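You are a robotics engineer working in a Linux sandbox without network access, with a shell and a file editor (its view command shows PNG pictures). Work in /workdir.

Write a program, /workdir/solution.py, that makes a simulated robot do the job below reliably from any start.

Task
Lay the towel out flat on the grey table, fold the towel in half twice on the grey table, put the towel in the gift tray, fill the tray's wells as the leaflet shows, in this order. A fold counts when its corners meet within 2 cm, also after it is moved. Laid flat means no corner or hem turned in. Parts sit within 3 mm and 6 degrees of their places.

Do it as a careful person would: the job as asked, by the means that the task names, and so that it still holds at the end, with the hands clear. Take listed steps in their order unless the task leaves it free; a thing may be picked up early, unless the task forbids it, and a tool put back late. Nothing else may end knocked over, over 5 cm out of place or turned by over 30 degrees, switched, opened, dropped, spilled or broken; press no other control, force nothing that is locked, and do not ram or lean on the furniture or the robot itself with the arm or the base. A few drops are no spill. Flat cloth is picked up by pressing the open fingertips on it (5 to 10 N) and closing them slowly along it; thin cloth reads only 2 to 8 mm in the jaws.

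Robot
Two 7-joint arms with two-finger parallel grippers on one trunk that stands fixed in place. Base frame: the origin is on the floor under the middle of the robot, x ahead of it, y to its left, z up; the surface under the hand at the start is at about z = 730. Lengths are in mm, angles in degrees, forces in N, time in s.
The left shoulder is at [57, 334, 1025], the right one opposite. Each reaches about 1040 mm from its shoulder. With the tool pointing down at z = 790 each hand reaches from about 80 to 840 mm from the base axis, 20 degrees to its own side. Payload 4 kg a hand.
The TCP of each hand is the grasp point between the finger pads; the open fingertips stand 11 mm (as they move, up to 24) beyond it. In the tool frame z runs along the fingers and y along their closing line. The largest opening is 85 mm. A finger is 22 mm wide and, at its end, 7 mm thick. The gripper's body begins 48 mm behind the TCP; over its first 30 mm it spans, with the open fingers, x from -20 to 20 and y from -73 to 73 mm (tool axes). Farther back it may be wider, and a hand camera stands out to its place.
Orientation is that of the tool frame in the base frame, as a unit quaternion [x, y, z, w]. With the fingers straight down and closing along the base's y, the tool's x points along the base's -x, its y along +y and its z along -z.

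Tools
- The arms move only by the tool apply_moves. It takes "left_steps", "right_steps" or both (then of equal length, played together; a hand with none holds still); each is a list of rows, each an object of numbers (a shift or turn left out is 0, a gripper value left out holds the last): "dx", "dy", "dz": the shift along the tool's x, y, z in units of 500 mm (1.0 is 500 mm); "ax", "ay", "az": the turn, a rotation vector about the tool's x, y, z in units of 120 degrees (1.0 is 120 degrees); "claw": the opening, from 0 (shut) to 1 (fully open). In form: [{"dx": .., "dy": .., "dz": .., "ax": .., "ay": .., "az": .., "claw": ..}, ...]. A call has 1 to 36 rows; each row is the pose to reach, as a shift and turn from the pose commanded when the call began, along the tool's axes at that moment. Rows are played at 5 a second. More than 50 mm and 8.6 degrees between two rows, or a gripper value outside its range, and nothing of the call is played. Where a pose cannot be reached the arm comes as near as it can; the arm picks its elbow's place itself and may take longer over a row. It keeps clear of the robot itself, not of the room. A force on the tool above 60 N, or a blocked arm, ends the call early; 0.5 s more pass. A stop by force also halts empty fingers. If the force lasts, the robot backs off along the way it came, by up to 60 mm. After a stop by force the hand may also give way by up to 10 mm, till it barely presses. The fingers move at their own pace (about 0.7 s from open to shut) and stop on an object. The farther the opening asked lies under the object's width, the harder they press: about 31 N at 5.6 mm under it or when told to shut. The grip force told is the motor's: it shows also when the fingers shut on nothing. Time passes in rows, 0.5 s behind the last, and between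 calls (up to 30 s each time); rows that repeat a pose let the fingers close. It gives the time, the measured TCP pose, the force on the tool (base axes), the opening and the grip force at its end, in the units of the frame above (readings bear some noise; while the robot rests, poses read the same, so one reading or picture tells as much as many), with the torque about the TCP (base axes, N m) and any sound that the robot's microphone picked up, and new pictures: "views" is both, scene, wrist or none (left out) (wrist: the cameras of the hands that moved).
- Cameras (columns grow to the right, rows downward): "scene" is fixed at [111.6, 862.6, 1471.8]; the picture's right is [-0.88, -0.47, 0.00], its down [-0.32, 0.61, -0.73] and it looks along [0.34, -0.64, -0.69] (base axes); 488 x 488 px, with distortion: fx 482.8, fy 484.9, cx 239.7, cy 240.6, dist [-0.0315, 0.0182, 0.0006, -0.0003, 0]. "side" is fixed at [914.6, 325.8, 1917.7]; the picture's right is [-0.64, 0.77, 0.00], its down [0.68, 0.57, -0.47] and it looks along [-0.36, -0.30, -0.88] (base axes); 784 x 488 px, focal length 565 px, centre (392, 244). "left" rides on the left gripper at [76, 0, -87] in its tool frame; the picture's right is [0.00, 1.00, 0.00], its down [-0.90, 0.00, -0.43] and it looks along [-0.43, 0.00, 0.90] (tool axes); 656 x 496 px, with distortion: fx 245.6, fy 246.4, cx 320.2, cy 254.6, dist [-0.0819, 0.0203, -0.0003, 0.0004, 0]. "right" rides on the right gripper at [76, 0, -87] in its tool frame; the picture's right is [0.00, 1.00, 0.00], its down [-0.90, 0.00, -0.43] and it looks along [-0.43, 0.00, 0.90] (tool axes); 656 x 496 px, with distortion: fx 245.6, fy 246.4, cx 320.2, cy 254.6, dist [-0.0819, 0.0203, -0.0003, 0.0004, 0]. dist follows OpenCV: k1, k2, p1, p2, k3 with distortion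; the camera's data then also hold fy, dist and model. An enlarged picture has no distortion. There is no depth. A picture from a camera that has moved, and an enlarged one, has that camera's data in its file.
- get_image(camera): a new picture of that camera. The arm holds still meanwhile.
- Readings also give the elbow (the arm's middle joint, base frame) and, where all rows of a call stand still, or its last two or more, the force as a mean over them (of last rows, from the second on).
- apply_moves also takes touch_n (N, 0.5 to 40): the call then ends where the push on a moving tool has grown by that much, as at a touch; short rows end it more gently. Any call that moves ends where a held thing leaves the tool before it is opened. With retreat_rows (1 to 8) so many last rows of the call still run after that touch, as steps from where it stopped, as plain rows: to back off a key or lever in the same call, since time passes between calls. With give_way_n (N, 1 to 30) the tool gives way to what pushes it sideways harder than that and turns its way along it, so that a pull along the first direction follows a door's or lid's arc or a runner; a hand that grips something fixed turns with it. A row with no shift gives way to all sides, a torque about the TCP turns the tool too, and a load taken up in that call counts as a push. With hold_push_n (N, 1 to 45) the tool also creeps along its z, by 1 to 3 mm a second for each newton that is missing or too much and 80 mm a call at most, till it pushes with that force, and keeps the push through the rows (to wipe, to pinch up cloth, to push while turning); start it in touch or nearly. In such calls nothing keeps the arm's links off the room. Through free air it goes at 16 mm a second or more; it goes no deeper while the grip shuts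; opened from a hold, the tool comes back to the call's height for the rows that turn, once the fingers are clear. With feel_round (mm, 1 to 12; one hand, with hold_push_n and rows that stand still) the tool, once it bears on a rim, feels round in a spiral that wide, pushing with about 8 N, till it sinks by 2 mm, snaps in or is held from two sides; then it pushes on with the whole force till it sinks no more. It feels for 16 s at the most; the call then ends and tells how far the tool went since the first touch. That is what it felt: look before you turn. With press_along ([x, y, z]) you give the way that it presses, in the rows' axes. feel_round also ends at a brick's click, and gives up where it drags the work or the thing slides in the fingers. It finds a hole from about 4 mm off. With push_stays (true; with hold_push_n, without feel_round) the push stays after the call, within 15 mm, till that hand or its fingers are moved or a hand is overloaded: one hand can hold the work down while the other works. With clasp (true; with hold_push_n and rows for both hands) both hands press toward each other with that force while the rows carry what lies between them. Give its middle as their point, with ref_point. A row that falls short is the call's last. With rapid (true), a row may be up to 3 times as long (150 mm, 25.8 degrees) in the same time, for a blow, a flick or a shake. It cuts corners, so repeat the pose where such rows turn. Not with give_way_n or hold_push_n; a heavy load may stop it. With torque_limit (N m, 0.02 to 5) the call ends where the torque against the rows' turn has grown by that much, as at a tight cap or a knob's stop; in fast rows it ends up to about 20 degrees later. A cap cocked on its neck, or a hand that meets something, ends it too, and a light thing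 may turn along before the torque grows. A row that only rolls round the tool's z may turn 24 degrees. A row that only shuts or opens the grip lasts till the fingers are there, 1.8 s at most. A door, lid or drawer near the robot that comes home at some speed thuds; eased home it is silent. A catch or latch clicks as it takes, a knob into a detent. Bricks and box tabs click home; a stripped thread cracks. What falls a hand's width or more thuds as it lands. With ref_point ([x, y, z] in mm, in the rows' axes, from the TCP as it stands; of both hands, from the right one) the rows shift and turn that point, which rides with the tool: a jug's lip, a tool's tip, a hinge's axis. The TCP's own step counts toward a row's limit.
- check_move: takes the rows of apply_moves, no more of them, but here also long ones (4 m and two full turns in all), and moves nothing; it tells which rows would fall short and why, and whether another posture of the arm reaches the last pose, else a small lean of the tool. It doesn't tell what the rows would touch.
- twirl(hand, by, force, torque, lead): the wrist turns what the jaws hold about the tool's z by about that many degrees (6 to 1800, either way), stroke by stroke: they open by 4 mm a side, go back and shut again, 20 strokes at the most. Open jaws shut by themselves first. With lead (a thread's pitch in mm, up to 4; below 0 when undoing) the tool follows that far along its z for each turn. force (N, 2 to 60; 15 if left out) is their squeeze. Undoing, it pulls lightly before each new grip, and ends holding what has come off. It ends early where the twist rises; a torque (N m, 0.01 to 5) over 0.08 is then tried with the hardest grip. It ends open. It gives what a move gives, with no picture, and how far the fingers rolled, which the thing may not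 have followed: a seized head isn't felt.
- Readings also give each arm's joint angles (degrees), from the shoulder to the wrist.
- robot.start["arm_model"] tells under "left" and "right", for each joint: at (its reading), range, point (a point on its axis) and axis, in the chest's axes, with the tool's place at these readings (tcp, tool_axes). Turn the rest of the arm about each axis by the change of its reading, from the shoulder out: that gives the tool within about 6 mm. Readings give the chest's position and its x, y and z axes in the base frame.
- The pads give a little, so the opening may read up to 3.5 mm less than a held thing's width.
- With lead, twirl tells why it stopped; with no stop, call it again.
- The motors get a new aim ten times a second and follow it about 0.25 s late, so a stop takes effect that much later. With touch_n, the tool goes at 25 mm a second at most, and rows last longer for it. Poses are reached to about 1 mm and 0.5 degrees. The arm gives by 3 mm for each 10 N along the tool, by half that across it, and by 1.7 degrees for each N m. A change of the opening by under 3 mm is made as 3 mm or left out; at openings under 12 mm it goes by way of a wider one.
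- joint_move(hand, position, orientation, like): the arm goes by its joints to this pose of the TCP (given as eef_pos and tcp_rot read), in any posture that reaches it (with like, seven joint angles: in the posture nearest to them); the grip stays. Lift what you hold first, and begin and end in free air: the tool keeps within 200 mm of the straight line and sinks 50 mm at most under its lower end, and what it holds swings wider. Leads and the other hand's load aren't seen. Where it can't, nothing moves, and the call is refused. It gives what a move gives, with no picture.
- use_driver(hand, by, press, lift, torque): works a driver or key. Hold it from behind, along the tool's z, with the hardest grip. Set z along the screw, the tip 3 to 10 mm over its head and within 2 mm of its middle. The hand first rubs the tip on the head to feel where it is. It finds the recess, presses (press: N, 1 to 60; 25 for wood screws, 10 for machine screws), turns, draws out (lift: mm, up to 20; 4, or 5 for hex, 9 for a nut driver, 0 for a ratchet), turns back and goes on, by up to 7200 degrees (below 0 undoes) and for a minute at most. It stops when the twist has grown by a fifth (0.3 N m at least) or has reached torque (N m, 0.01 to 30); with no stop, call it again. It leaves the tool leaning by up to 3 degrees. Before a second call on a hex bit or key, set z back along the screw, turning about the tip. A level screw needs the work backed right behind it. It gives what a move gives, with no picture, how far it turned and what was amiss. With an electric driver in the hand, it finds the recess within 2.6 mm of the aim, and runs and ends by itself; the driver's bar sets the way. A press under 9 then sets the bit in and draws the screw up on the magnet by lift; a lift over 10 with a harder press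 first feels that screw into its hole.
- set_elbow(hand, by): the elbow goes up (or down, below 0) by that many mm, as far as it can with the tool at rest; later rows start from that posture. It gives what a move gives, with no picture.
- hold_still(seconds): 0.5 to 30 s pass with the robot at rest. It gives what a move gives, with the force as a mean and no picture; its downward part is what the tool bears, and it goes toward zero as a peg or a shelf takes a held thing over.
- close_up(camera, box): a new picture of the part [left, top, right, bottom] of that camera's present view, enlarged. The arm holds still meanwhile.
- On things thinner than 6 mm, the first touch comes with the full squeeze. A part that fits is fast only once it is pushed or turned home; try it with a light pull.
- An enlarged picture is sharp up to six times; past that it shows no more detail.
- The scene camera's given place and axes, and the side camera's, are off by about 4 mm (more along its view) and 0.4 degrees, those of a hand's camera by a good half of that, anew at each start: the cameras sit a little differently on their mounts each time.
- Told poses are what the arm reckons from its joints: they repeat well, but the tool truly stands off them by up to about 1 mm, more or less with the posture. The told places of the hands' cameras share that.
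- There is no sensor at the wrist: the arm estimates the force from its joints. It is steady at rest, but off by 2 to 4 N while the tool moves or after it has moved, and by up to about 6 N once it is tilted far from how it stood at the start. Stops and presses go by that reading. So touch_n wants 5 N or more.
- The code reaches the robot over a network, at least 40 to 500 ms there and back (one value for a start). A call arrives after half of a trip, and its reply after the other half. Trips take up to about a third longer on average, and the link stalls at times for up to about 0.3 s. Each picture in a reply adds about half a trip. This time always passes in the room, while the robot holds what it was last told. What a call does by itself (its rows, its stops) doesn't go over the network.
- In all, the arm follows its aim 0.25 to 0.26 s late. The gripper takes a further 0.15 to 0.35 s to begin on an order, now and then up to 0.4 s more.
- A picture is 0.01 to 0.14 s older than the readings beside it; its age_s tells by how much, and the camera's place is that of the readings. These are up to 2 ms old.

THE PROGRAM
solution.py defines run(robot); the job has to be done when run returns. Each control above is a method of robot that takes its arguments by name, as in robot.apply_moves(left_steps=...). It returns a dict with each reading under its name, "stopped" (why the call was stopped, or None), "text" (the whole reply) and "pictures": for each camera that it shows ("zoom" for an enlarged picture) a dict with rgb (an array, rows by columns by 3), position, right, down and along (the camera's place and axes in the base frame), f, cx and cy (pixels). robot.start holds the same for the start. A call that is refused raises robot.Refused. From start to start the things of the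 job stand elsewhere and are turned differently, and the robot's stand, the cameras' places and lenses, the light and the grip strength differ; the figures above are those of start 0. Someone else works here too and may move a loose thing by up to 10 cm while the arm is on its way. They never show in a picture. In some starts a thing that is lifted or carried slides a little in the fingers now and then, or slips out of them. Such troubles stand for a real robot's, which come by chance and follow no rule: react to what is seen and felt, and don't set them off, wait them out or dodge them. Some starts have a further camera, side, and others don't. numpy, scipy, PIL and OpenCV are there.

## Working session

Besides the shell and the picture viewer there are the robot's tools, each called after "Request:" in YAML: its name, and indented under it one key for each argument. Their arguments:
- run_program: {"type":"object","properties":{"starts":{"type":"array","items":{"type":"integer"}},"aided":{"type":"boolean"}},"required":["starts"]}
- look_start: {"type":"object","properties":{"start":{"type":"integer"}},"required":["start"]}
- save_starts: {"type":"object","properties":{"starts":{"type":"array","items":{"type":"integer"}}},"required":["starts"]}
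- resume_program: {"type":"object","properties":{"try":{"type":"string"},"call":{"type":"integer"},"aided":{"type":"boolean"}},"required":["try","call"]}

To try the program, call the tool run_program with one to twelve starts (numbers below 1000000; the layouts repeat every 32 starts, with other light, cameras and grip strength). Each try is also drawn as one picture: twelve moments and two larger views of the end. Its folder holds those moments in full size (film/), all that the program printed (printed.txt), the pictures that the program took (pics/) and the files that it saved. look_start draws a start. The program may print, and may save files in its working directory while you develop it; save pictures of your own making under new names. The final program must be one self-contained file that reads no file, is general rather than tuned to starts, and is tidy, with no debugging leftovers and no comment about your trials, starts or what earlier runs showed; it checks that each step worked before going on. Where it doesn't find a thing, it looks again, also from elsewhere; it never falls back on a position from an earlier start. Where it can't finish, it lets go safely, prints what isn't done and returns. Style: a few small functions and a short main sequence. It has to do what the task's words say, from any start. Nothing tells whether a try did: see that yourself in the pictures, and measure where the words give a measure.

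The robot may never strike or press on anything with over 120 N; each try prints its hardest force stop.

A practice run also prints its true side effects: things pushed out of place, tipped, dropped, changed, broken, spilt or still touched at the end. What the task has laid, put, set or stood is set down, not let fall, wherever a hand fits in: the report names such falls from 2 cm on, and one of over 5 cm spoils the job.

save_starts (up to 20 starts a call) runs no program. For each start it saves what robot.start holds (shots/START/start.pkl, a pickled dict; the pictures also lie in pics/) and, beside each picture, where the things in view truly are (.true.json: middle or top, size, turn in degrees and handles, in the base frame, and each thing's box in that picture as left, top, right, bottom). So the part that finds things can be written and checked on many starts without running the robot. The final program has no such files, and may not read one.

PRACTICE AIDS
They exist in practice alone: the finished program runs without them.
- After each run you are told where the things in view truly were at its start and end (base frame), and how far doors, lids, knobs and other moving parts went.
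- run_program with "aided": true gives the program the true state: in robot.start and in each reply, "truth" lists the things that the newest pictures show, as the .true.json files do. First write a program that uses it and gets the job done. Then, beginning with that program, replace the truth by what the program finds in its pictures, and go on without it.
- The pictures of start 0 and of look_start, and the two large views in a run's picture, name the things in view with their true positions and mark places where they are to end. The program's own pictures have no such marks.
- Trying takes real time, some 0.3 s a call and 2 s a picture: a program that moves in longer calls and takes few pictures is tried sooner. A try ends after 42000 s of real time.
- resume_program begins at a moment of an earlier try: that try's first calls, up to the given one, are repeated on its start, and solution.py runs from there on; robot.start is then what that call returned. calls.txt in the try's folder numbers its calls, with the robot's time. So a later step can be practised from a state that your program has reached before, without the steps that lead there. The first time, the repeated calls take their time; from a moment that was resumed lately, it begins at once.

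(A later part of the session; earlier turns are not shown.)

```bash
cd /workdir; cat src/c_cloth.py
```

```text
# ---------------------------------------------------------------- seeing the towel

TOWEL = np.array([293, 410])
CORNERS = np.array([[-1, -1], [1, -1], [1, 1], [-1, 1]])


class Towel:
    """The towel's outline on a level plane."""

    def __init__(self, cam, low, high, z=TABLE + 3):
        self.plan = Plan(cam, low, high, z)
        maps = tints(self.plan.rgb)
        self.teal = morph((maps[1] < -.3) & (maps[2] > -.25) & self.plan.seen, cv2.MORPH_OPEN, 1)
        bodies = blobs(morph(self.teal, cv2.MORPH_CLOSE, 11), 3000)
        self.mask = None
        if bodies:
            self.trace(bodies[0], maps)

    def trace(self, body, maps):
        """Adds the pale stripes and hems to the teal body."""
        around = morph(body, cv2.MORPH_DILATE, 30)
        table = ~morph(body, cv2.MORPH_DILATE, 12) & (abs(maps[1:]) < .2).all(0)
        _, red, blue = (image - blurred(image * table, 20) / (blurred(table, 20) + 1e-6) for image in maps)
        narrow = morph(maps[0], cv2.MORPH_TOPHAT, 12)
        stripes = (narrow > .13) & (maps[0] > .12) | (narrow - blue > .17) & (blue < -.05) & (narrow > .03)
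        mask = around & ((red < -.17) & (blue > -.25) | stripes & (blue > -.35) & (red < .15))
        mask = morph(morph(mask, cv2.MORPH_CLOSE, 3), cv2.MORPH_OPEN, 2) | morph(body, cv2.MORPH_ERODE, 4)
        self.body, self.mask = body, ndimage.binary_fill_holes(blobs(mask)[0])
        self.ring = self.plan.places(outline(self.mask))
        self.middle = self.plan.xy[self.mask].mean(0)
        self.share = self.mask.sum() / TOWEL.prod()
        dy, dx = np.gradient(blurred(self.teal, 1.5))
        ways = (dx + 1j * dy) ** 2 * morph(self.mask, cv2.MORPH_ERODE, 5)
        self.grain = [blurred(part, 7) for part in (ways.real, ways.imag, abs(ways))]

    def spot(self, site, tip, along, depth):
        """Where to pinch close to a tip so that both fingers, closing across a way, bear on cloth."""
        grid = np.dstack(np.meshgrid(np.arange(-34, 35), np.arange(-34, 35)))
        patch = (abs(grid @ along) < 13) & (abs(grid @ across(along)) < 31)
        cover = cv2.filter2D(self.mask.astype(np.float32), -1, patch / patch.sum())
        x, y = np.moveaxis(self.plan.xy, -1, 0)
        free = self.mask & (x > site.near + 15) & (x < site.far) & (y > site.right + 28 + 22 * abs(along[0]))
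        merit = cover - .008 * abs(length(self.plan.xy - tip) - depth) + 9 * free
        return self.plan.xy.reshape(-1, 2)[merit.argmax()]

    def tips(self):
        return cv2.approxPolyDP(cv2.convexHull(self.ring.astype(np.float32)), 5, True)[:, 0].astype(float)

    def hem_share(self, tips):
        """How much of the line between two tips the stripes meet squarely, as they do a long hem that lies on top."""
        along = unit(tips[1] - tips[0])
        band = np.linspace(*tips, 40)[:, None] + np.outer(np.arange(-24, 25, 6), across(along))
        real, imag, total = (self.plan.at(image, band) for image in self.grain)
        return (((real - 1j * imag) * (along @ (1, 1j)) ** 2).real > .75 * total + .001).any(1).mean()

    def corners(self):
        """Where the sides of a four-sided outline meet, from the near right corner on by the far right one."""
        frame = turning(nearest(cv2.minAreaRect(self.ring.astype(np.float32))[2], 0, 90))
        corners = []
        for signs in CORNERS:
            local = self.ring @ frame * signs
            away, lines = local.max(0) - local, []
            for k in (0, 1):
                side = (away[:, k] > np.maximum(away[:, 1 - k], 15)) & (away[:, k] < 100) & (away[:, 1 - k] < 70)
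                lines.append(cv2.fitLine(self.ring[side].astype(np.float32), cv2.DIST_L1, 0, .01, .01).reshape(2, 2)
                             if side.sum() > 10 else np.array([frame[:, k], self.middle]))
            normals = np.array([across(way) for way, _ in lines])
            corners.append(np.linalg.lstsq(normals, [n @ line[1] for n, line in zip(normals, lines)], rcond=None)[0])
        return np.array(corners)

    def blunt(self):
        """How far the outline stays from each corner."""
        return np.array([length(self.ring - corner).min() for corner in self.corners()])

    def is_oblong(self, size, under, over, sharp=12):
        """Whether the outline has four sharp corners and sides of about these lengths."""
        corners = self.corners()
        excess = length(corners - np.roll(corners, -1, 0)) - np.tile(size, 2)
        return (excess > -np.resize(under, 4)).all() and excess.max() < over and self.blunt().max() < sharp

    def box(self):
        """The corners of the least rectangle round the teal body, in the same order."""
        box = cv2.boxPoints(cv2.minAreaRect(self.plan.xy[self.body].astype(np.float32)))
        return box[(box @ CORNERS.T).argmax(0)]


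def see_towel(hands, site, height=430, turn=0):
    """The towel on the table, looked for farther afield if it is not where it is worked on."""
    for wider, aside in ((0, 0), (90, 0), (90, 220)):
        low, high = (site.near - 20, site.right - 30 + aside), (site.far + 30 + wider, site.right + 550 + aside)
        towel = Towel(hands.look("left" if low[1] > -275 else "right", low, high, height, turn=turn), low, high)
        if towel.mask is not None:
            return towel
    raise Failed("the towel was not found on the table")


def two_views(hands, site):
    """The towel as seen with the hand turned both ways, which evens out how its camera is mounted."""
    return [see_towel(hands, site, 480, turn) for turn in (-90, 90)]


def sides_at(corners, k):
    """The ways from a near corner along the hem and along the side edge."""
    return unit(corners[3 - k] - corners[k]), unit(corners[k ^ 1] - corners[k])


def shortfall(hands, corners, k, z=TABLE + 3, slant=0):
    """How far within the side edge a folded towel's top layer ends near a corner, at the hem and a stripe farther on.

    On a whole layer the stripes run square to that edge; where the layer ends, they break off. Seen at a slant
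    from outside, a layer that stands up falls shorter. The corner itself, as seen from close by, comes last.
    """
    inward, along = sides_at(corners, k)
    middle = corners[k] + 20 * inward + 28 * along
    hand = "left" if middle[1] > -100 else "right"
    cam = hands.look(hand, middle - 50, middle + 50, 290, z, aside=-290 * slant * inward)
    u, v = np.meshgrid(np.arange(-16, 72, .5), np.arange(-24, 62, .5))
    places, inner = corners[k] + np.outer(v, inward) + np.outer(u, along), (v > 15) & (u > 8)
    red, green = (shades(cam, blurred(cam["rgb"][..., c], .7), places, z).reshape(u.shape) + 6 for c in (0, 1))
    tint = np.log(red / green)
    teal = morph(tint < np.percentile(tint[inner], (25, 92)).mean(), cv2.MORPH_OPEN, 1)
    side = np.percentile(np.where(teal, v, v.max()).min(0)[u[0] > 12], 20)
    hem = np.median(np.where(teal, u, u.max()).min(1)[v[:, 0] > side + 15])
    dv, du = np.gradient(blurred(red, 1.5) / np.ptp(np.percentile(red[inner], (25, 92))))
    broken = ndimage.binary_opening((abs(dv) > np.maximum(abs(du), .08)) & (u > hem - 9), np.ones((1, 9)))
    D.teal = cam, teal, broken
    shorts = [v[broken & part].max(initial=side) - side for part in (u < hem + 20, u > hem + 24)]
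    return *shorts, corners[k] + side * inward + hem * along


def best_tips(towel, side):
    """The two tips that likeliest end a long hem, rather on a given side, and how much of that hem shows.

    Where no hem shows, they are the tips farthest apart.
    """
    pairs = [np.array(tips) for tips in itertools.combinations(towel.tips(), 2)]
    spans = np.array([length(first - second) for first, second in pairs])
    shown = np.array([towel.hem_share(tips) for tips in pairs]) * (spans > 240)
    sides = (np.mean(pairs, axis=1) - towel.middle) @ side
    k = np.argmax(np.minimum(shown, .8) - abs(spans - 405) / 400 + sides / 3000 - (shown < .4))
    return (pairs[k], shown[k]) if shown[k] >= .4 else (pairs[spans.argmax()], 0)


# ---------------------------------------------------------------- handling the towel

LEFT_HAND_LIMIT = -475       # the left hand works in a tray whose middle is no farther right than this


def on_cloth(hand, xy, up, yaw, lean=(0, 0)):
    """The pose with both fingertips this far above the table; it leans only across their closing line."""
    p = in_reach(hand, pose(xy, TABLE + up, yaw, lean), heading(yaw))
    return shifted(p, z=6 * np.sin(np.radians(length(p[4:]))))


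def pair_of(first, second, up, bound_for=None):
    """Poses for the hands at two places, closing across the line between them; close together, they keep back to back."""
    out, y = unit(first - second), (first + (second if bound_for is None else bound_for))[1]
    if (out[1] if abs(out[1]) > .35 else out[0] * y) < 0:
        first, second, out = second, first, -out
    span, poses = length(first - second), {}
    for hand, xy, way in (("left", first, -out), ("right", second, out)):
        easy = easy_yaw(hand, xy)
        yaw = nearest(bearing(way), easy)
        if span > 240 or abs(yaw - easy) > 165:
            yaw = nearest(yaw, easy + (nearest(bearing(out), 90) - 90) / 2, 180)
        poses[hand] = on_cloth(hand, xy, up, yaw, 7 * way * (span < 170))
    return kept_apart(poses)


def kept_apart(poses):
    """The poses, with the nearer hand leaning as well where the farther one's wrist would lean into it."""
    near, far = sorted(BOTH, key=lambda hand: poses[hand][0])
    way = unit(poses[far][:2] - poses[near][:2])
    wrists = {hand: p[:2] - WRIST * axes(p)[:2, 2] for hand, p in poses.items()}
    lean = np.degrees(max(0, 178 - length(wrists[far] - wrists[near])) / WRIST)
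    return {**poses, near: poses[near] + pose((0, 0), lean / 10, 0, lean * way)}


def holding(hands):
    return [hand for hand in BOTH if 1 < hands.width(hand) < 15]


def closing(spot, openings, way=0 * X, lower=0):
    """Poses that keep the fingertips on the cloth as they shut or part.

    Where a way is given, the finger on that side rests at the spot and the other one moves, that much lower.
    """
    for k, opening in enumerate(openings):
        short = np.hypot(57, 5.5) - np.sqrt(57 ** 2 - (opening / 2 - 5.5) ** 2)     # parted fingers reach less far
        tilt = lower * min(1 / (opening + 7), .05)
        shift = -way * opening / 2 if way.any() else k % 2 * 1.5 * heading(spot[3])
        yield spot + pose(shift, -short - tilt * opening / 2, 0, np.degrees(tilt) * way)


def come_down(hands, goals, opening):
    """Sets the parted fingertips down gently; returns whether they got there."""
    ways = {hand: [shifted(goal, z=up) for up in (22, 8, 3, 0)] for hand, goal in goals.items()}
    return not (hands.travel({hand: shifted(goal, z=45) for hand, goal in goals.items()}, claw=opening)
                or hands.move(ways, step=25, wait=2))


def pinch(hands, spots, opening=48, *scoop):
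    """Presses the fingertips on the cloth and shuts them slowly; returns whether all these hands hold it."""
    openings = np.linspace(opening, 0, opening // 4 + 1)
    ways = {hand: list(closing(spot, openings, *scoop)) for hand, spot in spots.items()}
    if not come_down(hands, {hand: way[0] for hand, way in ways.items()}, opening):
        return False
    hands.play({hand: way[1:] for hand, way in ways.items()}, openings[1:], {})
    hands.grip(spots, 0)
    return set(spots) <= set(holding(hands))


def let_go(hands, which, opening=40):
    hands.move({hand: hands.aim[hand] for hand in which}, claw=opening)
    hands.lift([hand for hand in which if hands.aim[hand][2] < TABLE + 200], 70, step=25)


def take_tips(hands, site, towel, tips):
    for depth, up in ((0, -1.5), (35, -3)):
        spots = pair_of(*(towel.spot(site, tip, unit(tips[0] - tips[1]), depth) for tip in tips), up)
        if length(spots["left"][:2] - spots["right"][:2]) < 120 or not all(map(reaches, BOTH, spots.values())):
            return False
        if pinch(hands, spots):
            return True
        let_go(hands, BOTH)
    return False


def gap_of(hands):
    return hands.aim["left"][:2] - hands.aim["right"][:2]


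def middle_of(hands):
    return (hands.aim["left"][:2] + hands.aim["right"][:2]) / 2


def lead(hands, path, step=25, rigid=False, wait=0):
    """Leads both hands along (middle, height, gap from the right hand to the left one, and maybe a lean along x).

    Led rigidly, they keep their leans along the gap.
    """
    steps, before = [], unit(gap_of(hands))
    for middle, up, gap, *lean in path:
        poses = {}
        for hand in BOTH:
            yaw = hands.aim[hand][3] + nearest(bearing(gap) - bearing(before), 0)
            own = hands.aim[hand][4:] @ before if rigid else -7 * SIDE[hand] * (length(gap) < 170)
            p = pose(middle + SIDE[hand] * gap / 2, TABLE + up, yaw, sum(lean) * X + own * unit(gap))
            poses[hand] = in_reach(hand, in_reach(hand, p, across(unit(gap))))
        steps.append(kept_apart(poses))
    return hands.move({hand: [poses[hand] for poses in steps] for hand in BOTH}, step=step, wait=wait)


def hang_up(hands, site):
    """Lifts the towel clear of the table, with the hands side by side."""
    gap, middle = gap_of(hands), middle_of(hands)
    turn = nearest(90 - bearing(gap), 0)
    return lead(hands, [(middle + t * (site.middle - middle), 100 + 250 * t, turning(t * turn) @ gap)
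                        for t in (0, .33, .67, 1)], 35)


def stretch(hands, most):
    """Parts the hands step by step till the cloth begins to pull."""
    pulls = []
    while length(gap_of(hands)) < most and len(holding(hands)) == 2:
        if hands.move({hand: shifted(hands.aim[hand], 6 * SIDE[hand] * Y) for hand in BOTH}, wait=1):
            return
        pulls.append((hands.force("right") - hands.force("left"))[1] / 2)
        D.pulls.append('%d:%.1f'%(length(gap_of(hands)),pulls[-1]))
        if pulls[-1] > np.median(pulls) + 2.5:
            return


def lay_down(hands, site, to_edge):
    """Draws the hanging towel out on the table; the hem that hangs over the near edge cannot stay turned in."""
    gap = gap_of(hands)
    y = max(site.middle[1], min(site.right + 50 + gap[1] / 2, 345))
    if to_edge:
        path = ((340, 315, 0, 0), (340, 305, 0, 0), (340, 304, 0, 0), (330, 295, 0, 0), (240, 255, 0, 0), (150, 175, 0, 0),
                (15, 25, 0, -12), (-10, 14, 0, -15))
    else:
        path = ((-25, 320, 0, 0), (-25, 240, 0, 0), (-25, 235, 0, 0), (70, 215, 0, 0), (283, 15, 0, 0), (303, 3, 40, 0))
    return lead(hands, [(np.array([site.near + x, y]), up, gap - slack * Y, lean) for x, up, slack, lean in path], 30)


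def trail(hands, site, hand):
    """Lets the towel hang from one hand and lays it down, so that the corner that hung lowest comes to lie bare."""
    way, yaw = -SIDE[hand] * Y, nearest(90, easy_yaw(hand, site.middle), 180)
    path = [in_reach(hand, pose(site.middle + on * way, TABLE + up, yaw))
            for on, up in ((-230, 490), (-215, 420), (-140, 330), (150, 20), (170, 3))]
    let_go(hands, [OTHER[hand]])
    hands.travel({hand: hands.aim[hand], **hands.out_of_way(hand, path[-1][1])})
    hands.move({hand: path}, step=30)


def set_down(hands, site):
    """Lets go of the towel, lowering it onto the free table first if it hangs."""
    held = holding(hands)
    if any(hands.aim[hand][1] < site.right + 20 for hand in held):
        hands.lift(held, 80, step=20)
        by = site.right + 60 - min(hands.aim[hand][1] for hand in held)
        hands.move({hand: in_reach(hand, pose(hands.aim[hand][:2] + by * Y, *hands.aim[hand][2:4])) for hand in held}, step=20)
    if any(hands.aim[hand][2] > TABLE + 20 for hand in held):
        hands.move({hand: in_reach(hand, pose(np.maximum(hands.aim[hand][:2], (site.near + 60, site.right + 40)),
                                              TABLE + 12, hands.aim[hand][3])) for hand in held}, step=20)
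    let_go(hands, BOTH)


def shake_out(hands, site, towel):
    """Takes as few layers as it can at the near left tip and lets the others fall open."""
    tip = max(towel.tips(), key=lambda tip: tip[1] - 2 * tip[0])
    xy = towel.spot(site, tip, Y, 0)
    hand = "left" if xy[1] > -200 else "right"
    for up in (11, 8.5, 6, 3.5, 1, -2):
        if pinch(hands, {hand: on_cloth(hand, xy, up, nearest(90, easy_yaw(hand, xy), 180))}):
            trail(hands, site, hand)
            break
    set_down(hands, site)


def spread(hands, site, towel, tips, whole_hem):
    """Lifts the towel by two tips, draws them apart and lays it down."""
    if not take_tips(hands, site, towel, tips):
        return shake_out(hands, site, see_towel(hands, site))
    to_edge = whole_hem and (towel.middle - tips[0]) @ across(gap_of(hands)) < 0
    if not hang_up(hands, site):
        stretch(hands, length(gap_of(hands)) + 5 if whole_hem else 445)
    if len(holding(hands)) == 2 and not lay_down(hands, site, to_edge):
        return let_go(hands, BOTH)
    if holding(hands):
        trail(hands, site, min(holding(hands), key=hands.width))
    set_down(hands, site)


def draw_in(hands, site, towel):
    """Slides a towel that hangs over the near edge onto the table, pressing on its far corners."""
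    inner = towel.plan.xy[morph(towel.mask, cv2.MORPH_ERODE, 24)]
    spots = np.array([inner[np.argmax(inner @ (1, side))] for side in (.8, -.8)])
    if length(spots[0] - spots[1]) < 150:
        spots = towel.middle + np.array([75 * Y, -75 * Y])
    goals = spots + np.outer(np.clip(site.far - 42 - spots[:, 0], 5, 140), X)
    path = [pair_of(*xy, up) for xy, up in ((spots, 30), (spots, 15), (spots, 5), (spots, -2), (goals, -2), (goals, 15))]
    hands.travel(path[0], TABLE + 60, claw=30)
    hands.move({hand: [step[hand] for step in path[1:]] for hand in BOTH}, step=15)


def on_table(hands, site):
    """A view of the towel, after drawing in what hangs over the near edge."""
    towel = see_towel(hands, site)
    for _ in range(2):
        if towel.ring[:, 0].min() < site.near + 8 and towel.ring[:, 0].max() < site.far - 25:
            draw_in(hands, site, towel)
            towel = see_towel(hands, site)
    return towel


def rub(hands, xy, way, up, openings, higher=0):
    """One finger holds the cloth down at a place while the other one, along a way from it, moves to these openings."""
    spots = {hand: on_cloth(hand, xy, up, nearest(bearing(way) + 90, easy_yaw(hand, xy), 180)) for hand in BOTH}
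    hand = min(BOTH, key=lambda hand: (not reaches(hand, spots[hand]), abs(length(xy - SHOULDER[hand][:2]) - 450)))
    path = list(closing(spots[hand], openings, -way, -higher))
    if come_down(hands, {hand: path[0]}, openings[0]):
        hands.play({hand: path[:1] + path + path[-1:] * 2}, [*openings] + 3 * [openings[-1]], {})
        if openings[-1] < 30:
            hands.move({hand: shifted(path[-1], -6 * way, 4)}, claw=openings[-1] + 12, wait=3)
    hands.lift([hand], 45, step=25)


def smooth_corner(hands, corners, k, up):
    """Sweeps a corner flat that stands up."""
    way = -unit(sum(sides_at(corners, k)))
    rub(hands, corners[k] - 52 * way, way, up, range(4, 60, 5), .7)


def lay_flat(hands, site):
    """Spreads the towel pass by pass, and shakes it out where that leads nowhere."""
    blind = nearly = 0
    for _ in range(40):
        towel = on_table(hands, site)
        if towel.is_oblong(TOWEL, 12, 20, sharp=25) and towel.blunt().max() > 6:
            for k in np.flatnonzero(towel.blunt() > 6):
                smooth_corner(hands, towel.corners(), k, -.5)
            towel = see_towel(hands, site)
        if towel.is_oblong(TOWEL, (7, 12), 20, sharp=11):
            return
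        tips, shown = best_tips(towel, X if nearly == 2 else -X)
        blind, nearly = 0 if shown else blind + 1, nearly + (towel.share > .85)
        if blind > 2 or nearly > 4 or towel.is_oblong(TOWEL[::-1] / 2, 25, 35, sharp=20):
            shake_out(hands, site, towel)
            blind = nearly = 0
        else:
            spread(hands, site, towel, tips, shown >= .6 and towel.share > .55 and length(tips[0] - tips[1]) > 340)
    raise Failed("the towel would not lie flat")


def draw_out(hands, way, goal, hang, path, step=18):
    """Lifts the pinched towel till it hangs, and draws it out along a way, the crease to a goal.

    The path gives distances before the goal, with heights. Returns whether both hands still hold the towel.
    """
    gap, middle = 1.01 * gap_of(hands), middle_of(hands)
    square = length(gap) * across(way) * np.sign(across(way) @ (unit(gap) + Y / 2))
    turn = nearest(bearing(square) - bearing(gap), 0)
    rising = [(middle, hang / 2, gap)] + [(middle, hang, turning(t * turn) @ gap) for t in (0, .33, .67, 1)]
    landing = [(goal - way * back, up, square) for back, up in path]
    stopped = lead(hands, rising + landing[:1], rigid=True, wait=10) or lead(hands, landing[1:], step, rigid=True)
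    return not stopped and len(holding(hands)) == 2


def slip_off(hands, way, opening, farther=0):
    """Opens the fingers while the hands move on, so that they do not push the cloth back, and lifts them."""
    on = np.append(np.array([.2, .2, .2, .2, .5, .75, 1, 1]) * opening / 2, opening / 2 + np.linspace(0, farther, 3))
    hands.play({hand: [in_reach(hand, shifted(hands.aim[hand], by * way), way) for by in on] for hand in BOTH},
               5 + np.minimum(2 * on, opening), {})
    hands.lift(BOTH, 70, step=20)


def corners_of(views):
    return np.mean([towel.corners() for towel in views], axis=0)


def first_fold(hands, site):
    """Halves the towel's length; its ends go down past the table's edge first, so that they cannot turn in."""
    corners = corners_of(two_views(hands, site))
    ends = (corners[[0, 1]] + corners[[3, 2]]) / 2
    spots = pair_of(*(ends + np.outer((14, -14), unit(ends[1] - ends[0]))), -.5)
    if not pinch(hands, spots) or max(map(hands.width, BOTH)) > 6:
        return False
    goal = np.array([site.far - 65, max(-100, site.right + (220 if site.right < 0 else 200))])
    edge = goal[0] - site.near
    if not draw_out(hands, X, goal, 227, ((edge + 25, 217), (edge + 25, 155), (edge - 60, 145), (20, 25), (0, 9))):
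        return False
    slip_off(hands, X, 36)
    return True


def inside(edge, opposite, depth):
    """Two places just within the ends of an edge, this far toward the opposite edge."""
    inward = (opposite - edge) / length(opposite - edge)[:, None]
    return edge + np.outer((15, -15), unit(edge[1] - edge[0])) + depth * inward


def facing(edge, opposite):
    """The way square to an edge that leads toward the opposite one."""
    way = across(unit(edge[1] - edge[0]))
    return way * np.sign(way @ (opposite - edge)[0])


def lay_over(hands, targets):
    """Carries the held edge in a low arc to two places; returns whether both hands still hold it."""
    start, goal, gap = middle_of(hands), targets.mean(0), gap_of(hands)
    last = unit(targets[1] - targets[0]) * length(gap) * np.sign((targets[1] - targets[0]) @ gap)
    angles = np.array([20, 45, 70, 95, 120, 145, 165, 180])
    arc = [(start + (1 - cos) / 2 * (goal - start), 78 * sin + angle / 15, gap + (1 - cos) / 2 * (last - gap))
           for angle, (cos, sin) in zip(angles, heading(angles).T)]
    return not lead(hands, arc, 20, rigid=True, wait=2) and len(holding(hands)) == 2


def square_up(hands, site):
    """Slides the top layer of the once folded towel till its sides meet the lower one's; returns the corners, or None.

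    One finger stops the lower layer's edge while the other one draws the top layer toward it.
    """
    smoothed = set()
    for tries_left in (3, 2, 1, 0):
        views = two_views(hands, site)
        if not views[0].is_oblong(TOWEL[::-1] / (2, 1), 9, 22):
            return None
        corners = corners_of(views)
        at_hem, (right, left) = np.transpose([shortfall(hands, corners, k)[:2] for k in (0, 3)])
        curled = {k for k, more in zip((0, 3), at_hem - (right, left)) if more > 6} - smoothed
        if not tries_left or not curled and right < 6.5 and left < 5:
            return corners if max(*at_hem, right, left) < 12 else None
        for k in curled:
            smooth_corner(hands, corners, k, .5)
            smoothed.add(k)
        if not curled:
            k, short, stop = (0, right, 1) if right > left else (3, left, 0)
            inward, along = sides_at(corners, k)
            openings = np.arange(min(short, 14) + 20.5, 14.5, -3.2) - stop
            rub(hands, corners[k] + stop * inward + 13 * along, inward, -2, openings, 2.8)


def second_fold(hands, corners):
    """Halves the towel's width by scooping up its right side and laying it on the left one, where it is swept flat."""
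    edge, goal = corners[[0, 1]], corners[[3, 2]]
    way = -facing(goal, edge)
    if not pinch(hands, pair_of(*inside(edge, goal, 45), -1, goal.mean(0)), 58, facing(edge, goal), 2.8):
        return False
    if not lay_over(hands, inside(goal, edge, 54)):
        return False
    slip_off(hands, way, 44, 24); state('off')
    for xy in inside(goal, edge, 60)[::-1]:
        rub(hands, xy, way, 2, range(4, 80, 5), 3)
    state('swept')
    return True


def even_up(hands, corners, floor, crimped):
    """Draws a packet's top layers out over the lower ones; returns whether their corners meet.

    The fingers leave the top corners bent up, so these are bent the other way for a moment.
    """
    inward, along = sides_at(corners, 3)
    for tries_left in (4, 3, 2, 1, 0):
        *shorts, corner = shortfall(hands, corners, 3, TABLE + floor + 2, .5)
        short, at, corners = max(shorts), corner + 9 * along, corners + corner - corners[3]
        if crimped and short < 14 or not tries_left or short > 45:
            return short < 17
        if not crimped and (short < 14 or tries_left == 2):
            rub(hands, at + (45 + short / 2) * inward, -inward, floor + 1, (40, 35, 30, 25, 25, 25, 30, 35, 40))
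            crimped = True
        else:
            rub(hands, at + 7 * inward, inward, floor + 1.5, np.arange(short + 25, 25, -3.2), 2 + .8 * tries_left)


def slide_tray(hands, site, by):
    """Draws the tray to the left by its wall from inside, or pushes it to the right from outside."""
    site.measure_tray(hands, 0)
    if abs(by) > 20:
        way = np.sign(by) * Y
        start = in_reach("right", pose(site.in_tray(Y * (TRAY[1] / 2 - 3) - 22 * way), TABLE + 16, site.tray[2] - 270))
        hands.travel({"right": shifted(start, z=40)}, claw=70)
        hands.move({"right": [start, shifted(start, by * Y + 8 * way), shifted(start, by * Y)]}, step=8)
        hands.lift(["right"], 70)
        site.tray[1] += by
        site.measure_tray(hands, 0)


def to_tray(hands, site):
    """Scoops up the last crease and draws the towel over the wall into the tray.

    Its hems trail all the way, so that they can neither turn in nor shift against each other.
    """
    crease, hems = see_towel(hands, site).corners()[np.array([[0, 1], [3, 2]])]
    goal, way = site.in_tray(BED - (10, 42)), turning(site.tray[2]) @ -Y
    if pinch(hands, pair_of(*inside(crease, hems, 56), .5, goal), 68, facing(crease, hems), 3.5):
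        start, gap = middle_of(hands), gap_of(hands)
        square = length(gap) * across(way) * np.sign(across(way) @ gap)
        path = [(start + 12 * way, 30, gap), (start + 40 * way, 62, gap)]
        path += [(goal - back * way, up, square) for back, up in ((170, 62), (110, 62), (50, 48), (20, 30), (0, 19))]
        if not lead(hands, path, 15, rigid=True):
            hands.move({hand: hands.aim[hand] for hand in BOTH}, claw=70, wait=2)
            hands.move({hand: shifted(hands.aim[hand], z=90) for hand in BOTH}, step=20)
            return hands.part()
    set_down(hands, site)


def fold_and_pack(hands, site):
    """Folds the flat towel twice and puts it in the tray; returns whether every step came out well."""
    corners = square_up(hands, site) if first_fold(hands, site) else None
    if corners is None or not second_fold(hands, corners):
        return False
    towel = see_towel(hands, site)
    if not towel.is_oblong(TOWEL[::-1] / 2, 14, 24, sharp=20) or not even_up(hands, towel.box(), 0, False):
        return False
    too_far = max(0, LEFT_HAND_LIMIT - site.tray[1])
    slide_tray(hands, site, too_far)
    to_tray(hands, site)
    slide_tray(hands, site, -too_far)
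    if lies_in_tray(hands, site):
        return True
    out_of_tray(hands, site)
    return False


def towel_at_tray(hands, site):
    middle = site.in_tray(BED)
    return Towel(hands.look("right", middle - 180, middle + 180, 330), middle - 180, middle + 180, TRAY_FLOOR + 8)


def lies_in_tray(hands, site):
    """Whether the packet lies within its compartment, and can be evened up there."""
    towel = towel_at_tray(hands, site)
    if towel.mask is None:
        return False
    box = towel.box()
    sides = length(box[0] - box[[1, 3]])
    D.sides = sides, abs(site.from_tray(box) - BED).max(0)
    return ((abs(site.from_tray(towel.plan.xy[towel.body]) - BED) < (142, 120)).all() and (sides > (168, 130)).all()
            and (sides < (228, 172)).all() and even_up(hands, box, TRAY_FLOOR - TABLE, True))


def out_of_tray(hands, site):
    """Lifts a towel that lies badly in the tray, or on its rim, back onto the table."""
    towel = towel_at_tray(hands, site)
    if towel.mask is not None:
        places = towel.plan.xy[morph(towel.body, cv2.MORPH_ERODE, 8)]
        places = places[(abs(site.from_tray(places) - BED) < (95, 85)).all(-1)]
        if len(places):
            xy = places[places[:, 1].argmax()]
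            if any(pinch(hands, {"right": on_cloth("right", xy, up, -90)}) for up in (10, 6)):
                hands.lift(["right"], 300, step=25)
                trail(hands, site, "right")
            set_down(hands, site)
            site.measure_tray(hands, 0)
```

```bash
cd /workdir; cat src/f_main.py; cat dev/dbg.py; cat dev/build.sh dev/mkt.sh dev/mk.sh dev/mksol.sh
```

```text
# ---------------------------------------------------------------- the job

def pack_towel(hands, site):
    """Lays the towel flat, folds it twice and puts it in the tray, beginning anew where a step went wrong."""
    for _ in range(8):
        lay_flat(hands, site)
        if fold_and_pack(hands, site):
            return
        set_down(hands, site)
    raise Failed("the towel would not lie flat, fold evenly and stay so in the tray")


def hands_clear(hands):
    """Lowers what a hand still holds till it touches, lets go and lifts both hands."""
    for hand in BOTH:
        if hands.now[hand + "_gripper_force"] > 5 and hands.width(hand) > 1:
            hands.move({hand: shifted(hands.aim[hand], z=TABLE + 10 - hands.aim[hand][2])}, step=5, touch_n=5)
            let_go(hands, [hand], hands.width(hand) + 25)
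        hands.lift([hand], max(1, TABLE + 200 - hands.aim[hand][2]))


def run(robot):
    hands = Hands(robot)
    steps = {"making room": clear_room, "folding and packing the towel": pack_towel, "filling the wells": fill_wells}
    try:
        site = Site(hands)
        for name in list(steps):
            steps[name](hands, site)
            del steps[name]
        print("Done: the folded towel is in the gift tray and the six wells are filled.")
    except (Failed, robot.Refused) as trouble:
        print(f"Not done: {', '.join(steps)} ({trouble}).")
    hands_clear(hands)
# ---- debug wrapper (never part of the final program)
import pickle, time, functools
class D: hang=0; flip=1; shares=((.06,.94),(.2,.8)); back=55; press=(2,5); only1=0; q=None; ims=[]; thick=(1.5,2.8); depth=(27,42); up=-1; snaps=0; sides=0; n=0; robot=None; hands=None; truth=None; t0=time.time(); tag=''; pulls=[]; folding=0
def log(*a):
    with open('log.txt','a') as f: print('%5.0f'%(D.hands.now['clock'] if D.hands else 0),*[np.round(x,1).tolist() if isinstance(x,(np.ndarray,float,np.floating)) else x for x in a],file=f)
def true(name,cam='scene'):
    r=D.robot.get_image(camera=cam); return [t for t in r.get('truth') or [] if name in t['name']]
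def tcorners():
    t=[t for t in D.truth or [] if t['name']=='towel']
    return (np.array(t[0]['own_corners']),t[0]['lies_open']) if t else (None,None)
def ttowel(tag=''):
    c,o=tcorners()
    if c is not None and tag=='hang': log('  hang z',(c[:,2]-730).astype(int).tolist())
    return c
def snap(name,P=None,size=700,cam='scene'):
    if P is None: r=D.robot.get_image(camera=cam); p=r['pictures'][cam]
    else:
        if not hasattr(D,cam): setattr(D,cam,D.robot.get_image(camera=cam)['pictures'][cam])
        c=getattr(D,cam); px=project(c,np.array(P,float)); H,W=c['rgb'].shape[:2]
        s=min(size*c['f']/((np.array(P)-c['position'])@c['along'])/2,W/2-1); sy=s*H/W
        x=np.clip(px[0],s,W-s-1);y=np.clip(px[1],sy,H-sy-1)
        r=D.robot.close_up(camera=cam,box=[int(v) for v in(x-s,y-sy,x+s,y+sy)]); p=r['pictures']['zoom']
    D.truth=r.get('truth'); D.n+=1; cv2.imwrite('s%02d_%s.jpg'%(D.n,name),p['rgb'][...,::-1]); ttowel(name)
class Spy:
    def __init__(s,r): s.r=r; s.start=r.start; s.Refused=r.Refused; s.calls=0
    def __getattr__(s,k):
        f=getattr(s.r,k)
        def g(**a):
            r=f(**a); s.calls+=1
            if r.get('truth') and r.get('pictures'): D.truth=r['truth']
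            if r.get('stopped') and 'as much as was asked' not in r['stopped']: log('  STOP',r['stopped'].split(';')[0][11:],'at',np.array(r['left_eef_pos']),np.array(r['right_eef_pos']))
            return r
        return g
def keep(kind,**k):
    D.n+=1; name='s%02d_%s'%(D.n,kind); pickle.dump(dict(k,truth=D.truth),open(name+'.pkl','wb')); return name
def wrap(name,after):
    f=globals().get(name)
    def g(*a,**k):
        r=f(*a,**k); after(r,*a,**k); return r
    globals()[name]=g
_hi=Hands.__init__
def _hinit(s,r): _hi(s,r); D.hands=s
Hands.__init__=_hinit
_pl=Hands.play
def _play(s,rows,*a):
    r=_pl(s,rows,*a)
    if r=='fell short': log('  SHORT',*[x for h in rows for x in(h[0],rows[h][-1].round().astype(int).tolist(),'at',s.aim[h][:4].round().astype(int).tolist())],s.now['text'][s.now['text'].find('short')-60:][:200].replace('\n',' '))
    return r
Hands.play=_play
def gaps():
    c,o=tcorners()
    return '' if c is None else 'open %.2f '%o+(' '.join('%d,%d'%tuple((c[i]-c[j])[:2]) for i in range(4) for j in range(i+1,4) if length(c[i]-c[j])<100) if o>.35 else quad())*D.folding
_ti=Towel.__init__
def _tinit(s,cam,*a,**k):
    name=keep('towel',cam=cam,args=a); _ti(s,cam,*a,**k); s.name=name
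    if D.tag or s.mask is None: return
    im=s.plan.rgb[...,::-1].copy(); cv2.polylines(im,[outline(s.mask)],True,(0,0,255))
    c=ttowel()
    for i,q in enumerate(c if c is not None else []): cv2.circle(im,tuple(int(v) for v in q[:2]-s.plan.low),4,[(255,0,255),(0,255,255),(255,0,0),(0,255,0)][i],-1)
    s.im=im; cv2.imwrite(name+'.jpg',im.transpose(1,0,2)); q=s.corners()
    log(name,'#%d'%D.robot.calls,'share %.2f'%s.share,'sides',length(q-np.roll(q,-1,0)).round().astype(int).tolist(),'blunt %d'%max(length(s.ring-p).min() for p in q),gaps())
Towel.__init__=_tinit
_ec=two_views
def two_views(*a):
    D.tag='x'; r=_ec(*a); D.tag=''; D.folding=1; q=np.mean([t.corners() for t in r],0); c,o=tcorners()
    log('views #%d'%D.robot.calls,length(q-np.roll(q,-1,0)).round().astype(int).tolist(),gaps(),'true %.1f'%true_skew() if .4<r[0].share<.7 else ''); return r
def _short(r,h,q,k,*a):
    cam,teal,broken=D.teal; name=keep('short',cam=cam,q=q,k=k,a=a); im=np.dstack([teal*200]*3).astype(np.uint8); im[broken]=0,0,255
    z=(a or [733])[0]; inward,along=sides_at(q,k); u,v=np.meshgrid(np.arange(-16,72,.5),np.arange(-24,62,.5)); P=q[k]+np.outer(v,inward)+np.outer(u,along)
    rgb=np.dstack([shades(cam,cam['rgb'][...,c],P,z).reshape(u.shape) for c in(2,1,0)]); im=np.hstack([rgb,im]); cv2.putText(im,'%.1f %.1f'%tuple(r[:2]),(180,160),0,.5,(0,128,255),2); cv2.imwrite(name+'.png',im)
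    c,_=tcorners(); t=''
    if c is not None:
        c=c[length(c[:,:2]-r[2])<70]; c=c[np.argsort(-c[:,2])]; t=' '.join('%d,%d,%d'%((p[:2]-r[2])@along,(p[:2]-r[2])@inward,p[2]-730) for p in c)
        if len(c)>2: t+=' max %d'%max(length(a-b) for a in c for b in c)
    log('  short',name[:3],k,'%.0f/%.0f'%r[:2],'true',t)
wrap('shortfall',_short)
wrap('smooth_corner',lambda r,h,q,k,up:log('  smooth',k))
def true_skew():
    c,_=tcorners()
    if c is None: return 0
    top,low=(c[[0,3]],c[[1,2]]) if c[[0,3],2].mean()>c[[1,2],2].mean() else (c[[1,2]],c[[0,3]])
    return (top-low)[:,1].mean()
def _tips(r,t,*a):
    log('  hem %.2f span %d'%(r[1],length(r[0][0]-r[0][1])))
    for q in r[0]: cv2.circle(t.im,tuple(int(v) for v in q-t.plan.low),10,(0,0,255),2)
    cv2.imwrite(t.name+'.jpg',t.im.transpose(1,0,2))
wrap('best_tips',_tips)
def quad(way=None):
    c,o=tcorners()
    if c is None: return ''
    c=c[np.argsort(-c[:,2])]; return ' '.join('%d,%d'%tuple(v) for v in (c-c.mean(0))[:,:2].round())+' max %d'%max(length(a-b) for a in c for b in c)
wrap('draw_out',lambda r,h,way,*a:log('  drawn',r,h.width('left'),h.width('right')))
def state(tag):
    h=D.hands
    if D.snaps: snap(tag,(*middle_of(h),745),330)
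    else: D.truth=D.robot.get_image(camera='scene').get('truth')
    c,o=tcorners()
    if c is not None: log('  C',tag,*['%d,%d,%d'%tuple(v) for v in (c-(0,0,730)).round()],'w',h.width('left'),h.width('right'))
def pic2(tag):
    h=D.hands
    for n in BOTH:
        if n not in h.lens: h.picture(n)
        p=h.aim[n][:2]; cam=h.zoom(n,p-45,p+45,TABLE+15); im=cv2.resize(cam['rgb'][...,::-1],(330,250))
        cv2.putText(im,'%s %s %.1f'%(tag,n[0],h.width(n)),(5,20),0,.6,(0,0,255),2); D.ims.append(im); cv2.imwrite('m.jpg',np.hstack(D.ims))
wrap('lay_over',lambda r,*a:state('over'))
wrap('second_fold',lambda r,*a:r or log('  fold2',r))

wrap('pinch',lambda r,h,spots,*a,**k:log('  pinch',*['%s(%d,%d) lean %d w %.1f F %d'%(n[0],*spots[n][:2],length(spots[n][4:]),h.width(n),h.force(n)[2]) for n in spots]))
wrap('stretch',lambda r,h,m:(log('  stretch',*D.pulls[:1],*D.pulls[1:][-5:],'w',h.width('left'),h.width('right')),open('pulls.txt','a').write(' '.join(D.pulls)+'\n'),D.pulls.clear()))
wrap('trail',lambda r,h,s,hand:log('  trail',hand))
wrap('draw_in',lambda r,*a:log('  draw_in'))
wrap('lay_down',lambda r,h,s,e:e and log('  to edge'))
def leaflet():
    r=D.robot.get_image(camera='scene'); t=[t for t in r.get('truth') or [] if 'leaf' in t['name'] and 'box' in t]
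    if t:
        b=np.clip(t[0]['box'],0,487); cv2.imwrite('leaflet.jpg',D.robot.close_up(camera='scene',box=[int(b[0]),int((b[1]+b[3])/2-20),int(b[2]),int(b[3])])['pictures']['zoom']['rgb'][...,::-1])
_pi=parts_in
def parts_in(cam,low,high,fallen):
    name=keep('parts',cam=cam,args=(low,high),fallen=list(fallen)); D.spool=0; r=_pi(cam,low,high,fallen); o=[]
    T=[t for t in D.truth or [] if any(k in t['name'] for k in('spool','cedar','soap'))]
    for p in r:
        t=min(T,key=lambda t:length(p.xy-t['centre'][:2]),default=None)
        o.append('%s%s(%d,%d)'%(p.name,'' if p.stands else '_LYING%d'%p.turn,*p.xy)+('' if t is None else '[%s %.0f]'%(t['name'][:2],length(p.xy-t['centre'][:2]))))
    ((o or D.spool) and log(name,' '.join(o),'m%.2f'%D.spool if D.spool else '')); return r
wrap('survey',lambda r,h,s,w,*a:log('survey',*['%s%s:%.1f'%(p.name,'' if p.stands else 'L',p.doubt) for p in r]))
wrap('grasp',lambda r,h,hand,g,w:r or log('  grasp failed',hand,g,h.width(hand)))
wrap('shake_out',lambda r,*a:(log('  shake_out'),setattr(D,'folding',0)))
wrap('lies_in_tray',lambda r,*a:log('  in tray',r,np.array(D.sides).round().tolist()))
_wv=well_in_view
def well_in_view(h,s,k):
    z=h.zoom; got=[]; h.zoom=lambda *a:(got.append(z(*a)),got[0])[1]
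    r=_wv(h,s,k); del h.zoom; name=keep('well',cam=got[0],tray=s.tray.copy(),k=k); im=got[0]['rgb'][...,::-1].copy()
    for q in project(got[0],np.column_stack([r[0]+(well_rim(k)[0]-(WELLS[k][1],WELL_ROW))@turning(s.tray[2]).T,np.full(40,RIM)])): cv2.circle(im,tuple(int(v) for v in q),1,(255,0,0),-1)
    cv2.imwrite(name+'.jpg',im); r[1]>.65 or log('  well',k,r[0],'c %.2f'%r[1]); return r
def _filled(r,h,s,k,*a):
    r or log('fill',k,r)
wrap('fill_well',_filled)
_mt=Site.measure_tray
def _mtr(s,*a): _mt(s,*a); log('tray',s.tray,'match %.2f contrast %.2f'%(D.match,D.contrast))
Site.measure_tray=_mtr
_un=Hands.untwist
def _unt(s):
    q={h:s.now[h+'_joint angles'] for h in BOTH}; _un(s)
    for h in BOTH:
        if q[h][1]<0 or abs(q[h][0])>110: log('  untwist',h,np.array(q[h]).astype(int).tolist(),np.array(s.now[h+'_joint angles']).astype(int).tolist())
Hands.untwist=_unt
def tpart(xy):
    t=[t for t in D.robot.get_image(camera='right').get('truth') or [] if any(k in t['name'] for k in('spool','cedar','soap'))]
    t=min(t,key=lambda t:length(xy-t['centre'][:2]),default=None); return t and (t['name'][:6],t['centre'],t['yaw'],t['tilt'])
_fi=fish_out
def fish_out(h,s,p):
    log('  fish',p.name,p.xy,'%d'%p.turn,np.array(p.size),'%.2f'%p.doubt,tpart(p.xy)); _fi(h,s,p)
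wrap('stand_up',lambda r,h,p:log('  stand_up',p.name,tpart(p.xy) or [(t['name'][:6],t['tilt']) for t in true(p.name)]))
_si=Site.__init__
def _sinit(s,h): _si(s,h); log('site',s.tray,'%.2f'%D.match,s.near,s.far,s.right,s.left)
Site.__init__=_sinit
wrap('hands_clear',lambda r,h:leaflet())
wrap('out_of_tray',lambda r,*a:log('  out_of_tray'))
wrap('insert',lambda r,h,s,k,seat:log('  insert',k,r,h.measured('right',-180)[:3]-seat[:3]))
_run=run
def run(robot):
    D.robot=Spy(robot)
    try: _run(D.robot)
    except Exception as e:
        import traceback; log("CRASH",repr(e),[(f.name,f.lineno) for f in traceback.extract_tb(e.__traceback__)][-4:])
    finally: log('END real %.0f'%(time.time()-D.t0))
_eu=even_up
def even_up(h,q,floor,c):
    r=_eu(h,q,floor,c); log('  even',r,'#%d'%D.robot.calls); return r or D.force
D.force=0
#!/bin/bash
# build.sh main.py [nodebug]
cd /workdir; cat src/a_core.py src/b_site.py src/c_cloth.py src/d_seeparts.py src/e_parts.py $1 > solution.py
[ -z "$2" ] && cat dev/dbg.py >> solution.py
python3 -c "import ast;ast.parse(open('solution.py').read())"
#!/bin/bash
# towel-only build: mkt.sh attempts passes
cd /workdir; sed "s/, \"filling the wells\": fill_wells//; s/range(8)/range(${1:-3})/" src/f_main.py > dev/cur.py; dev/build.sh dev/cur.py; sed -i "s/for _ in range(40):/for _ in range(${2:-40}):/" solution.py
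#!/bin/bash
# mk.sh yN.py "params"
cd /workdir; (cat dev/yh.py dev/zh.py dev/$1; echo "$2") > dev/cur.py; dev/build.sh dev/cur.py
#!/bin/bash
cd /workdir; cat src/a_core.py src/b_site.py src/c_cloth.py src/d_seeparts.py src/e_parts.py src/f_main.py > dev/sol.py
```

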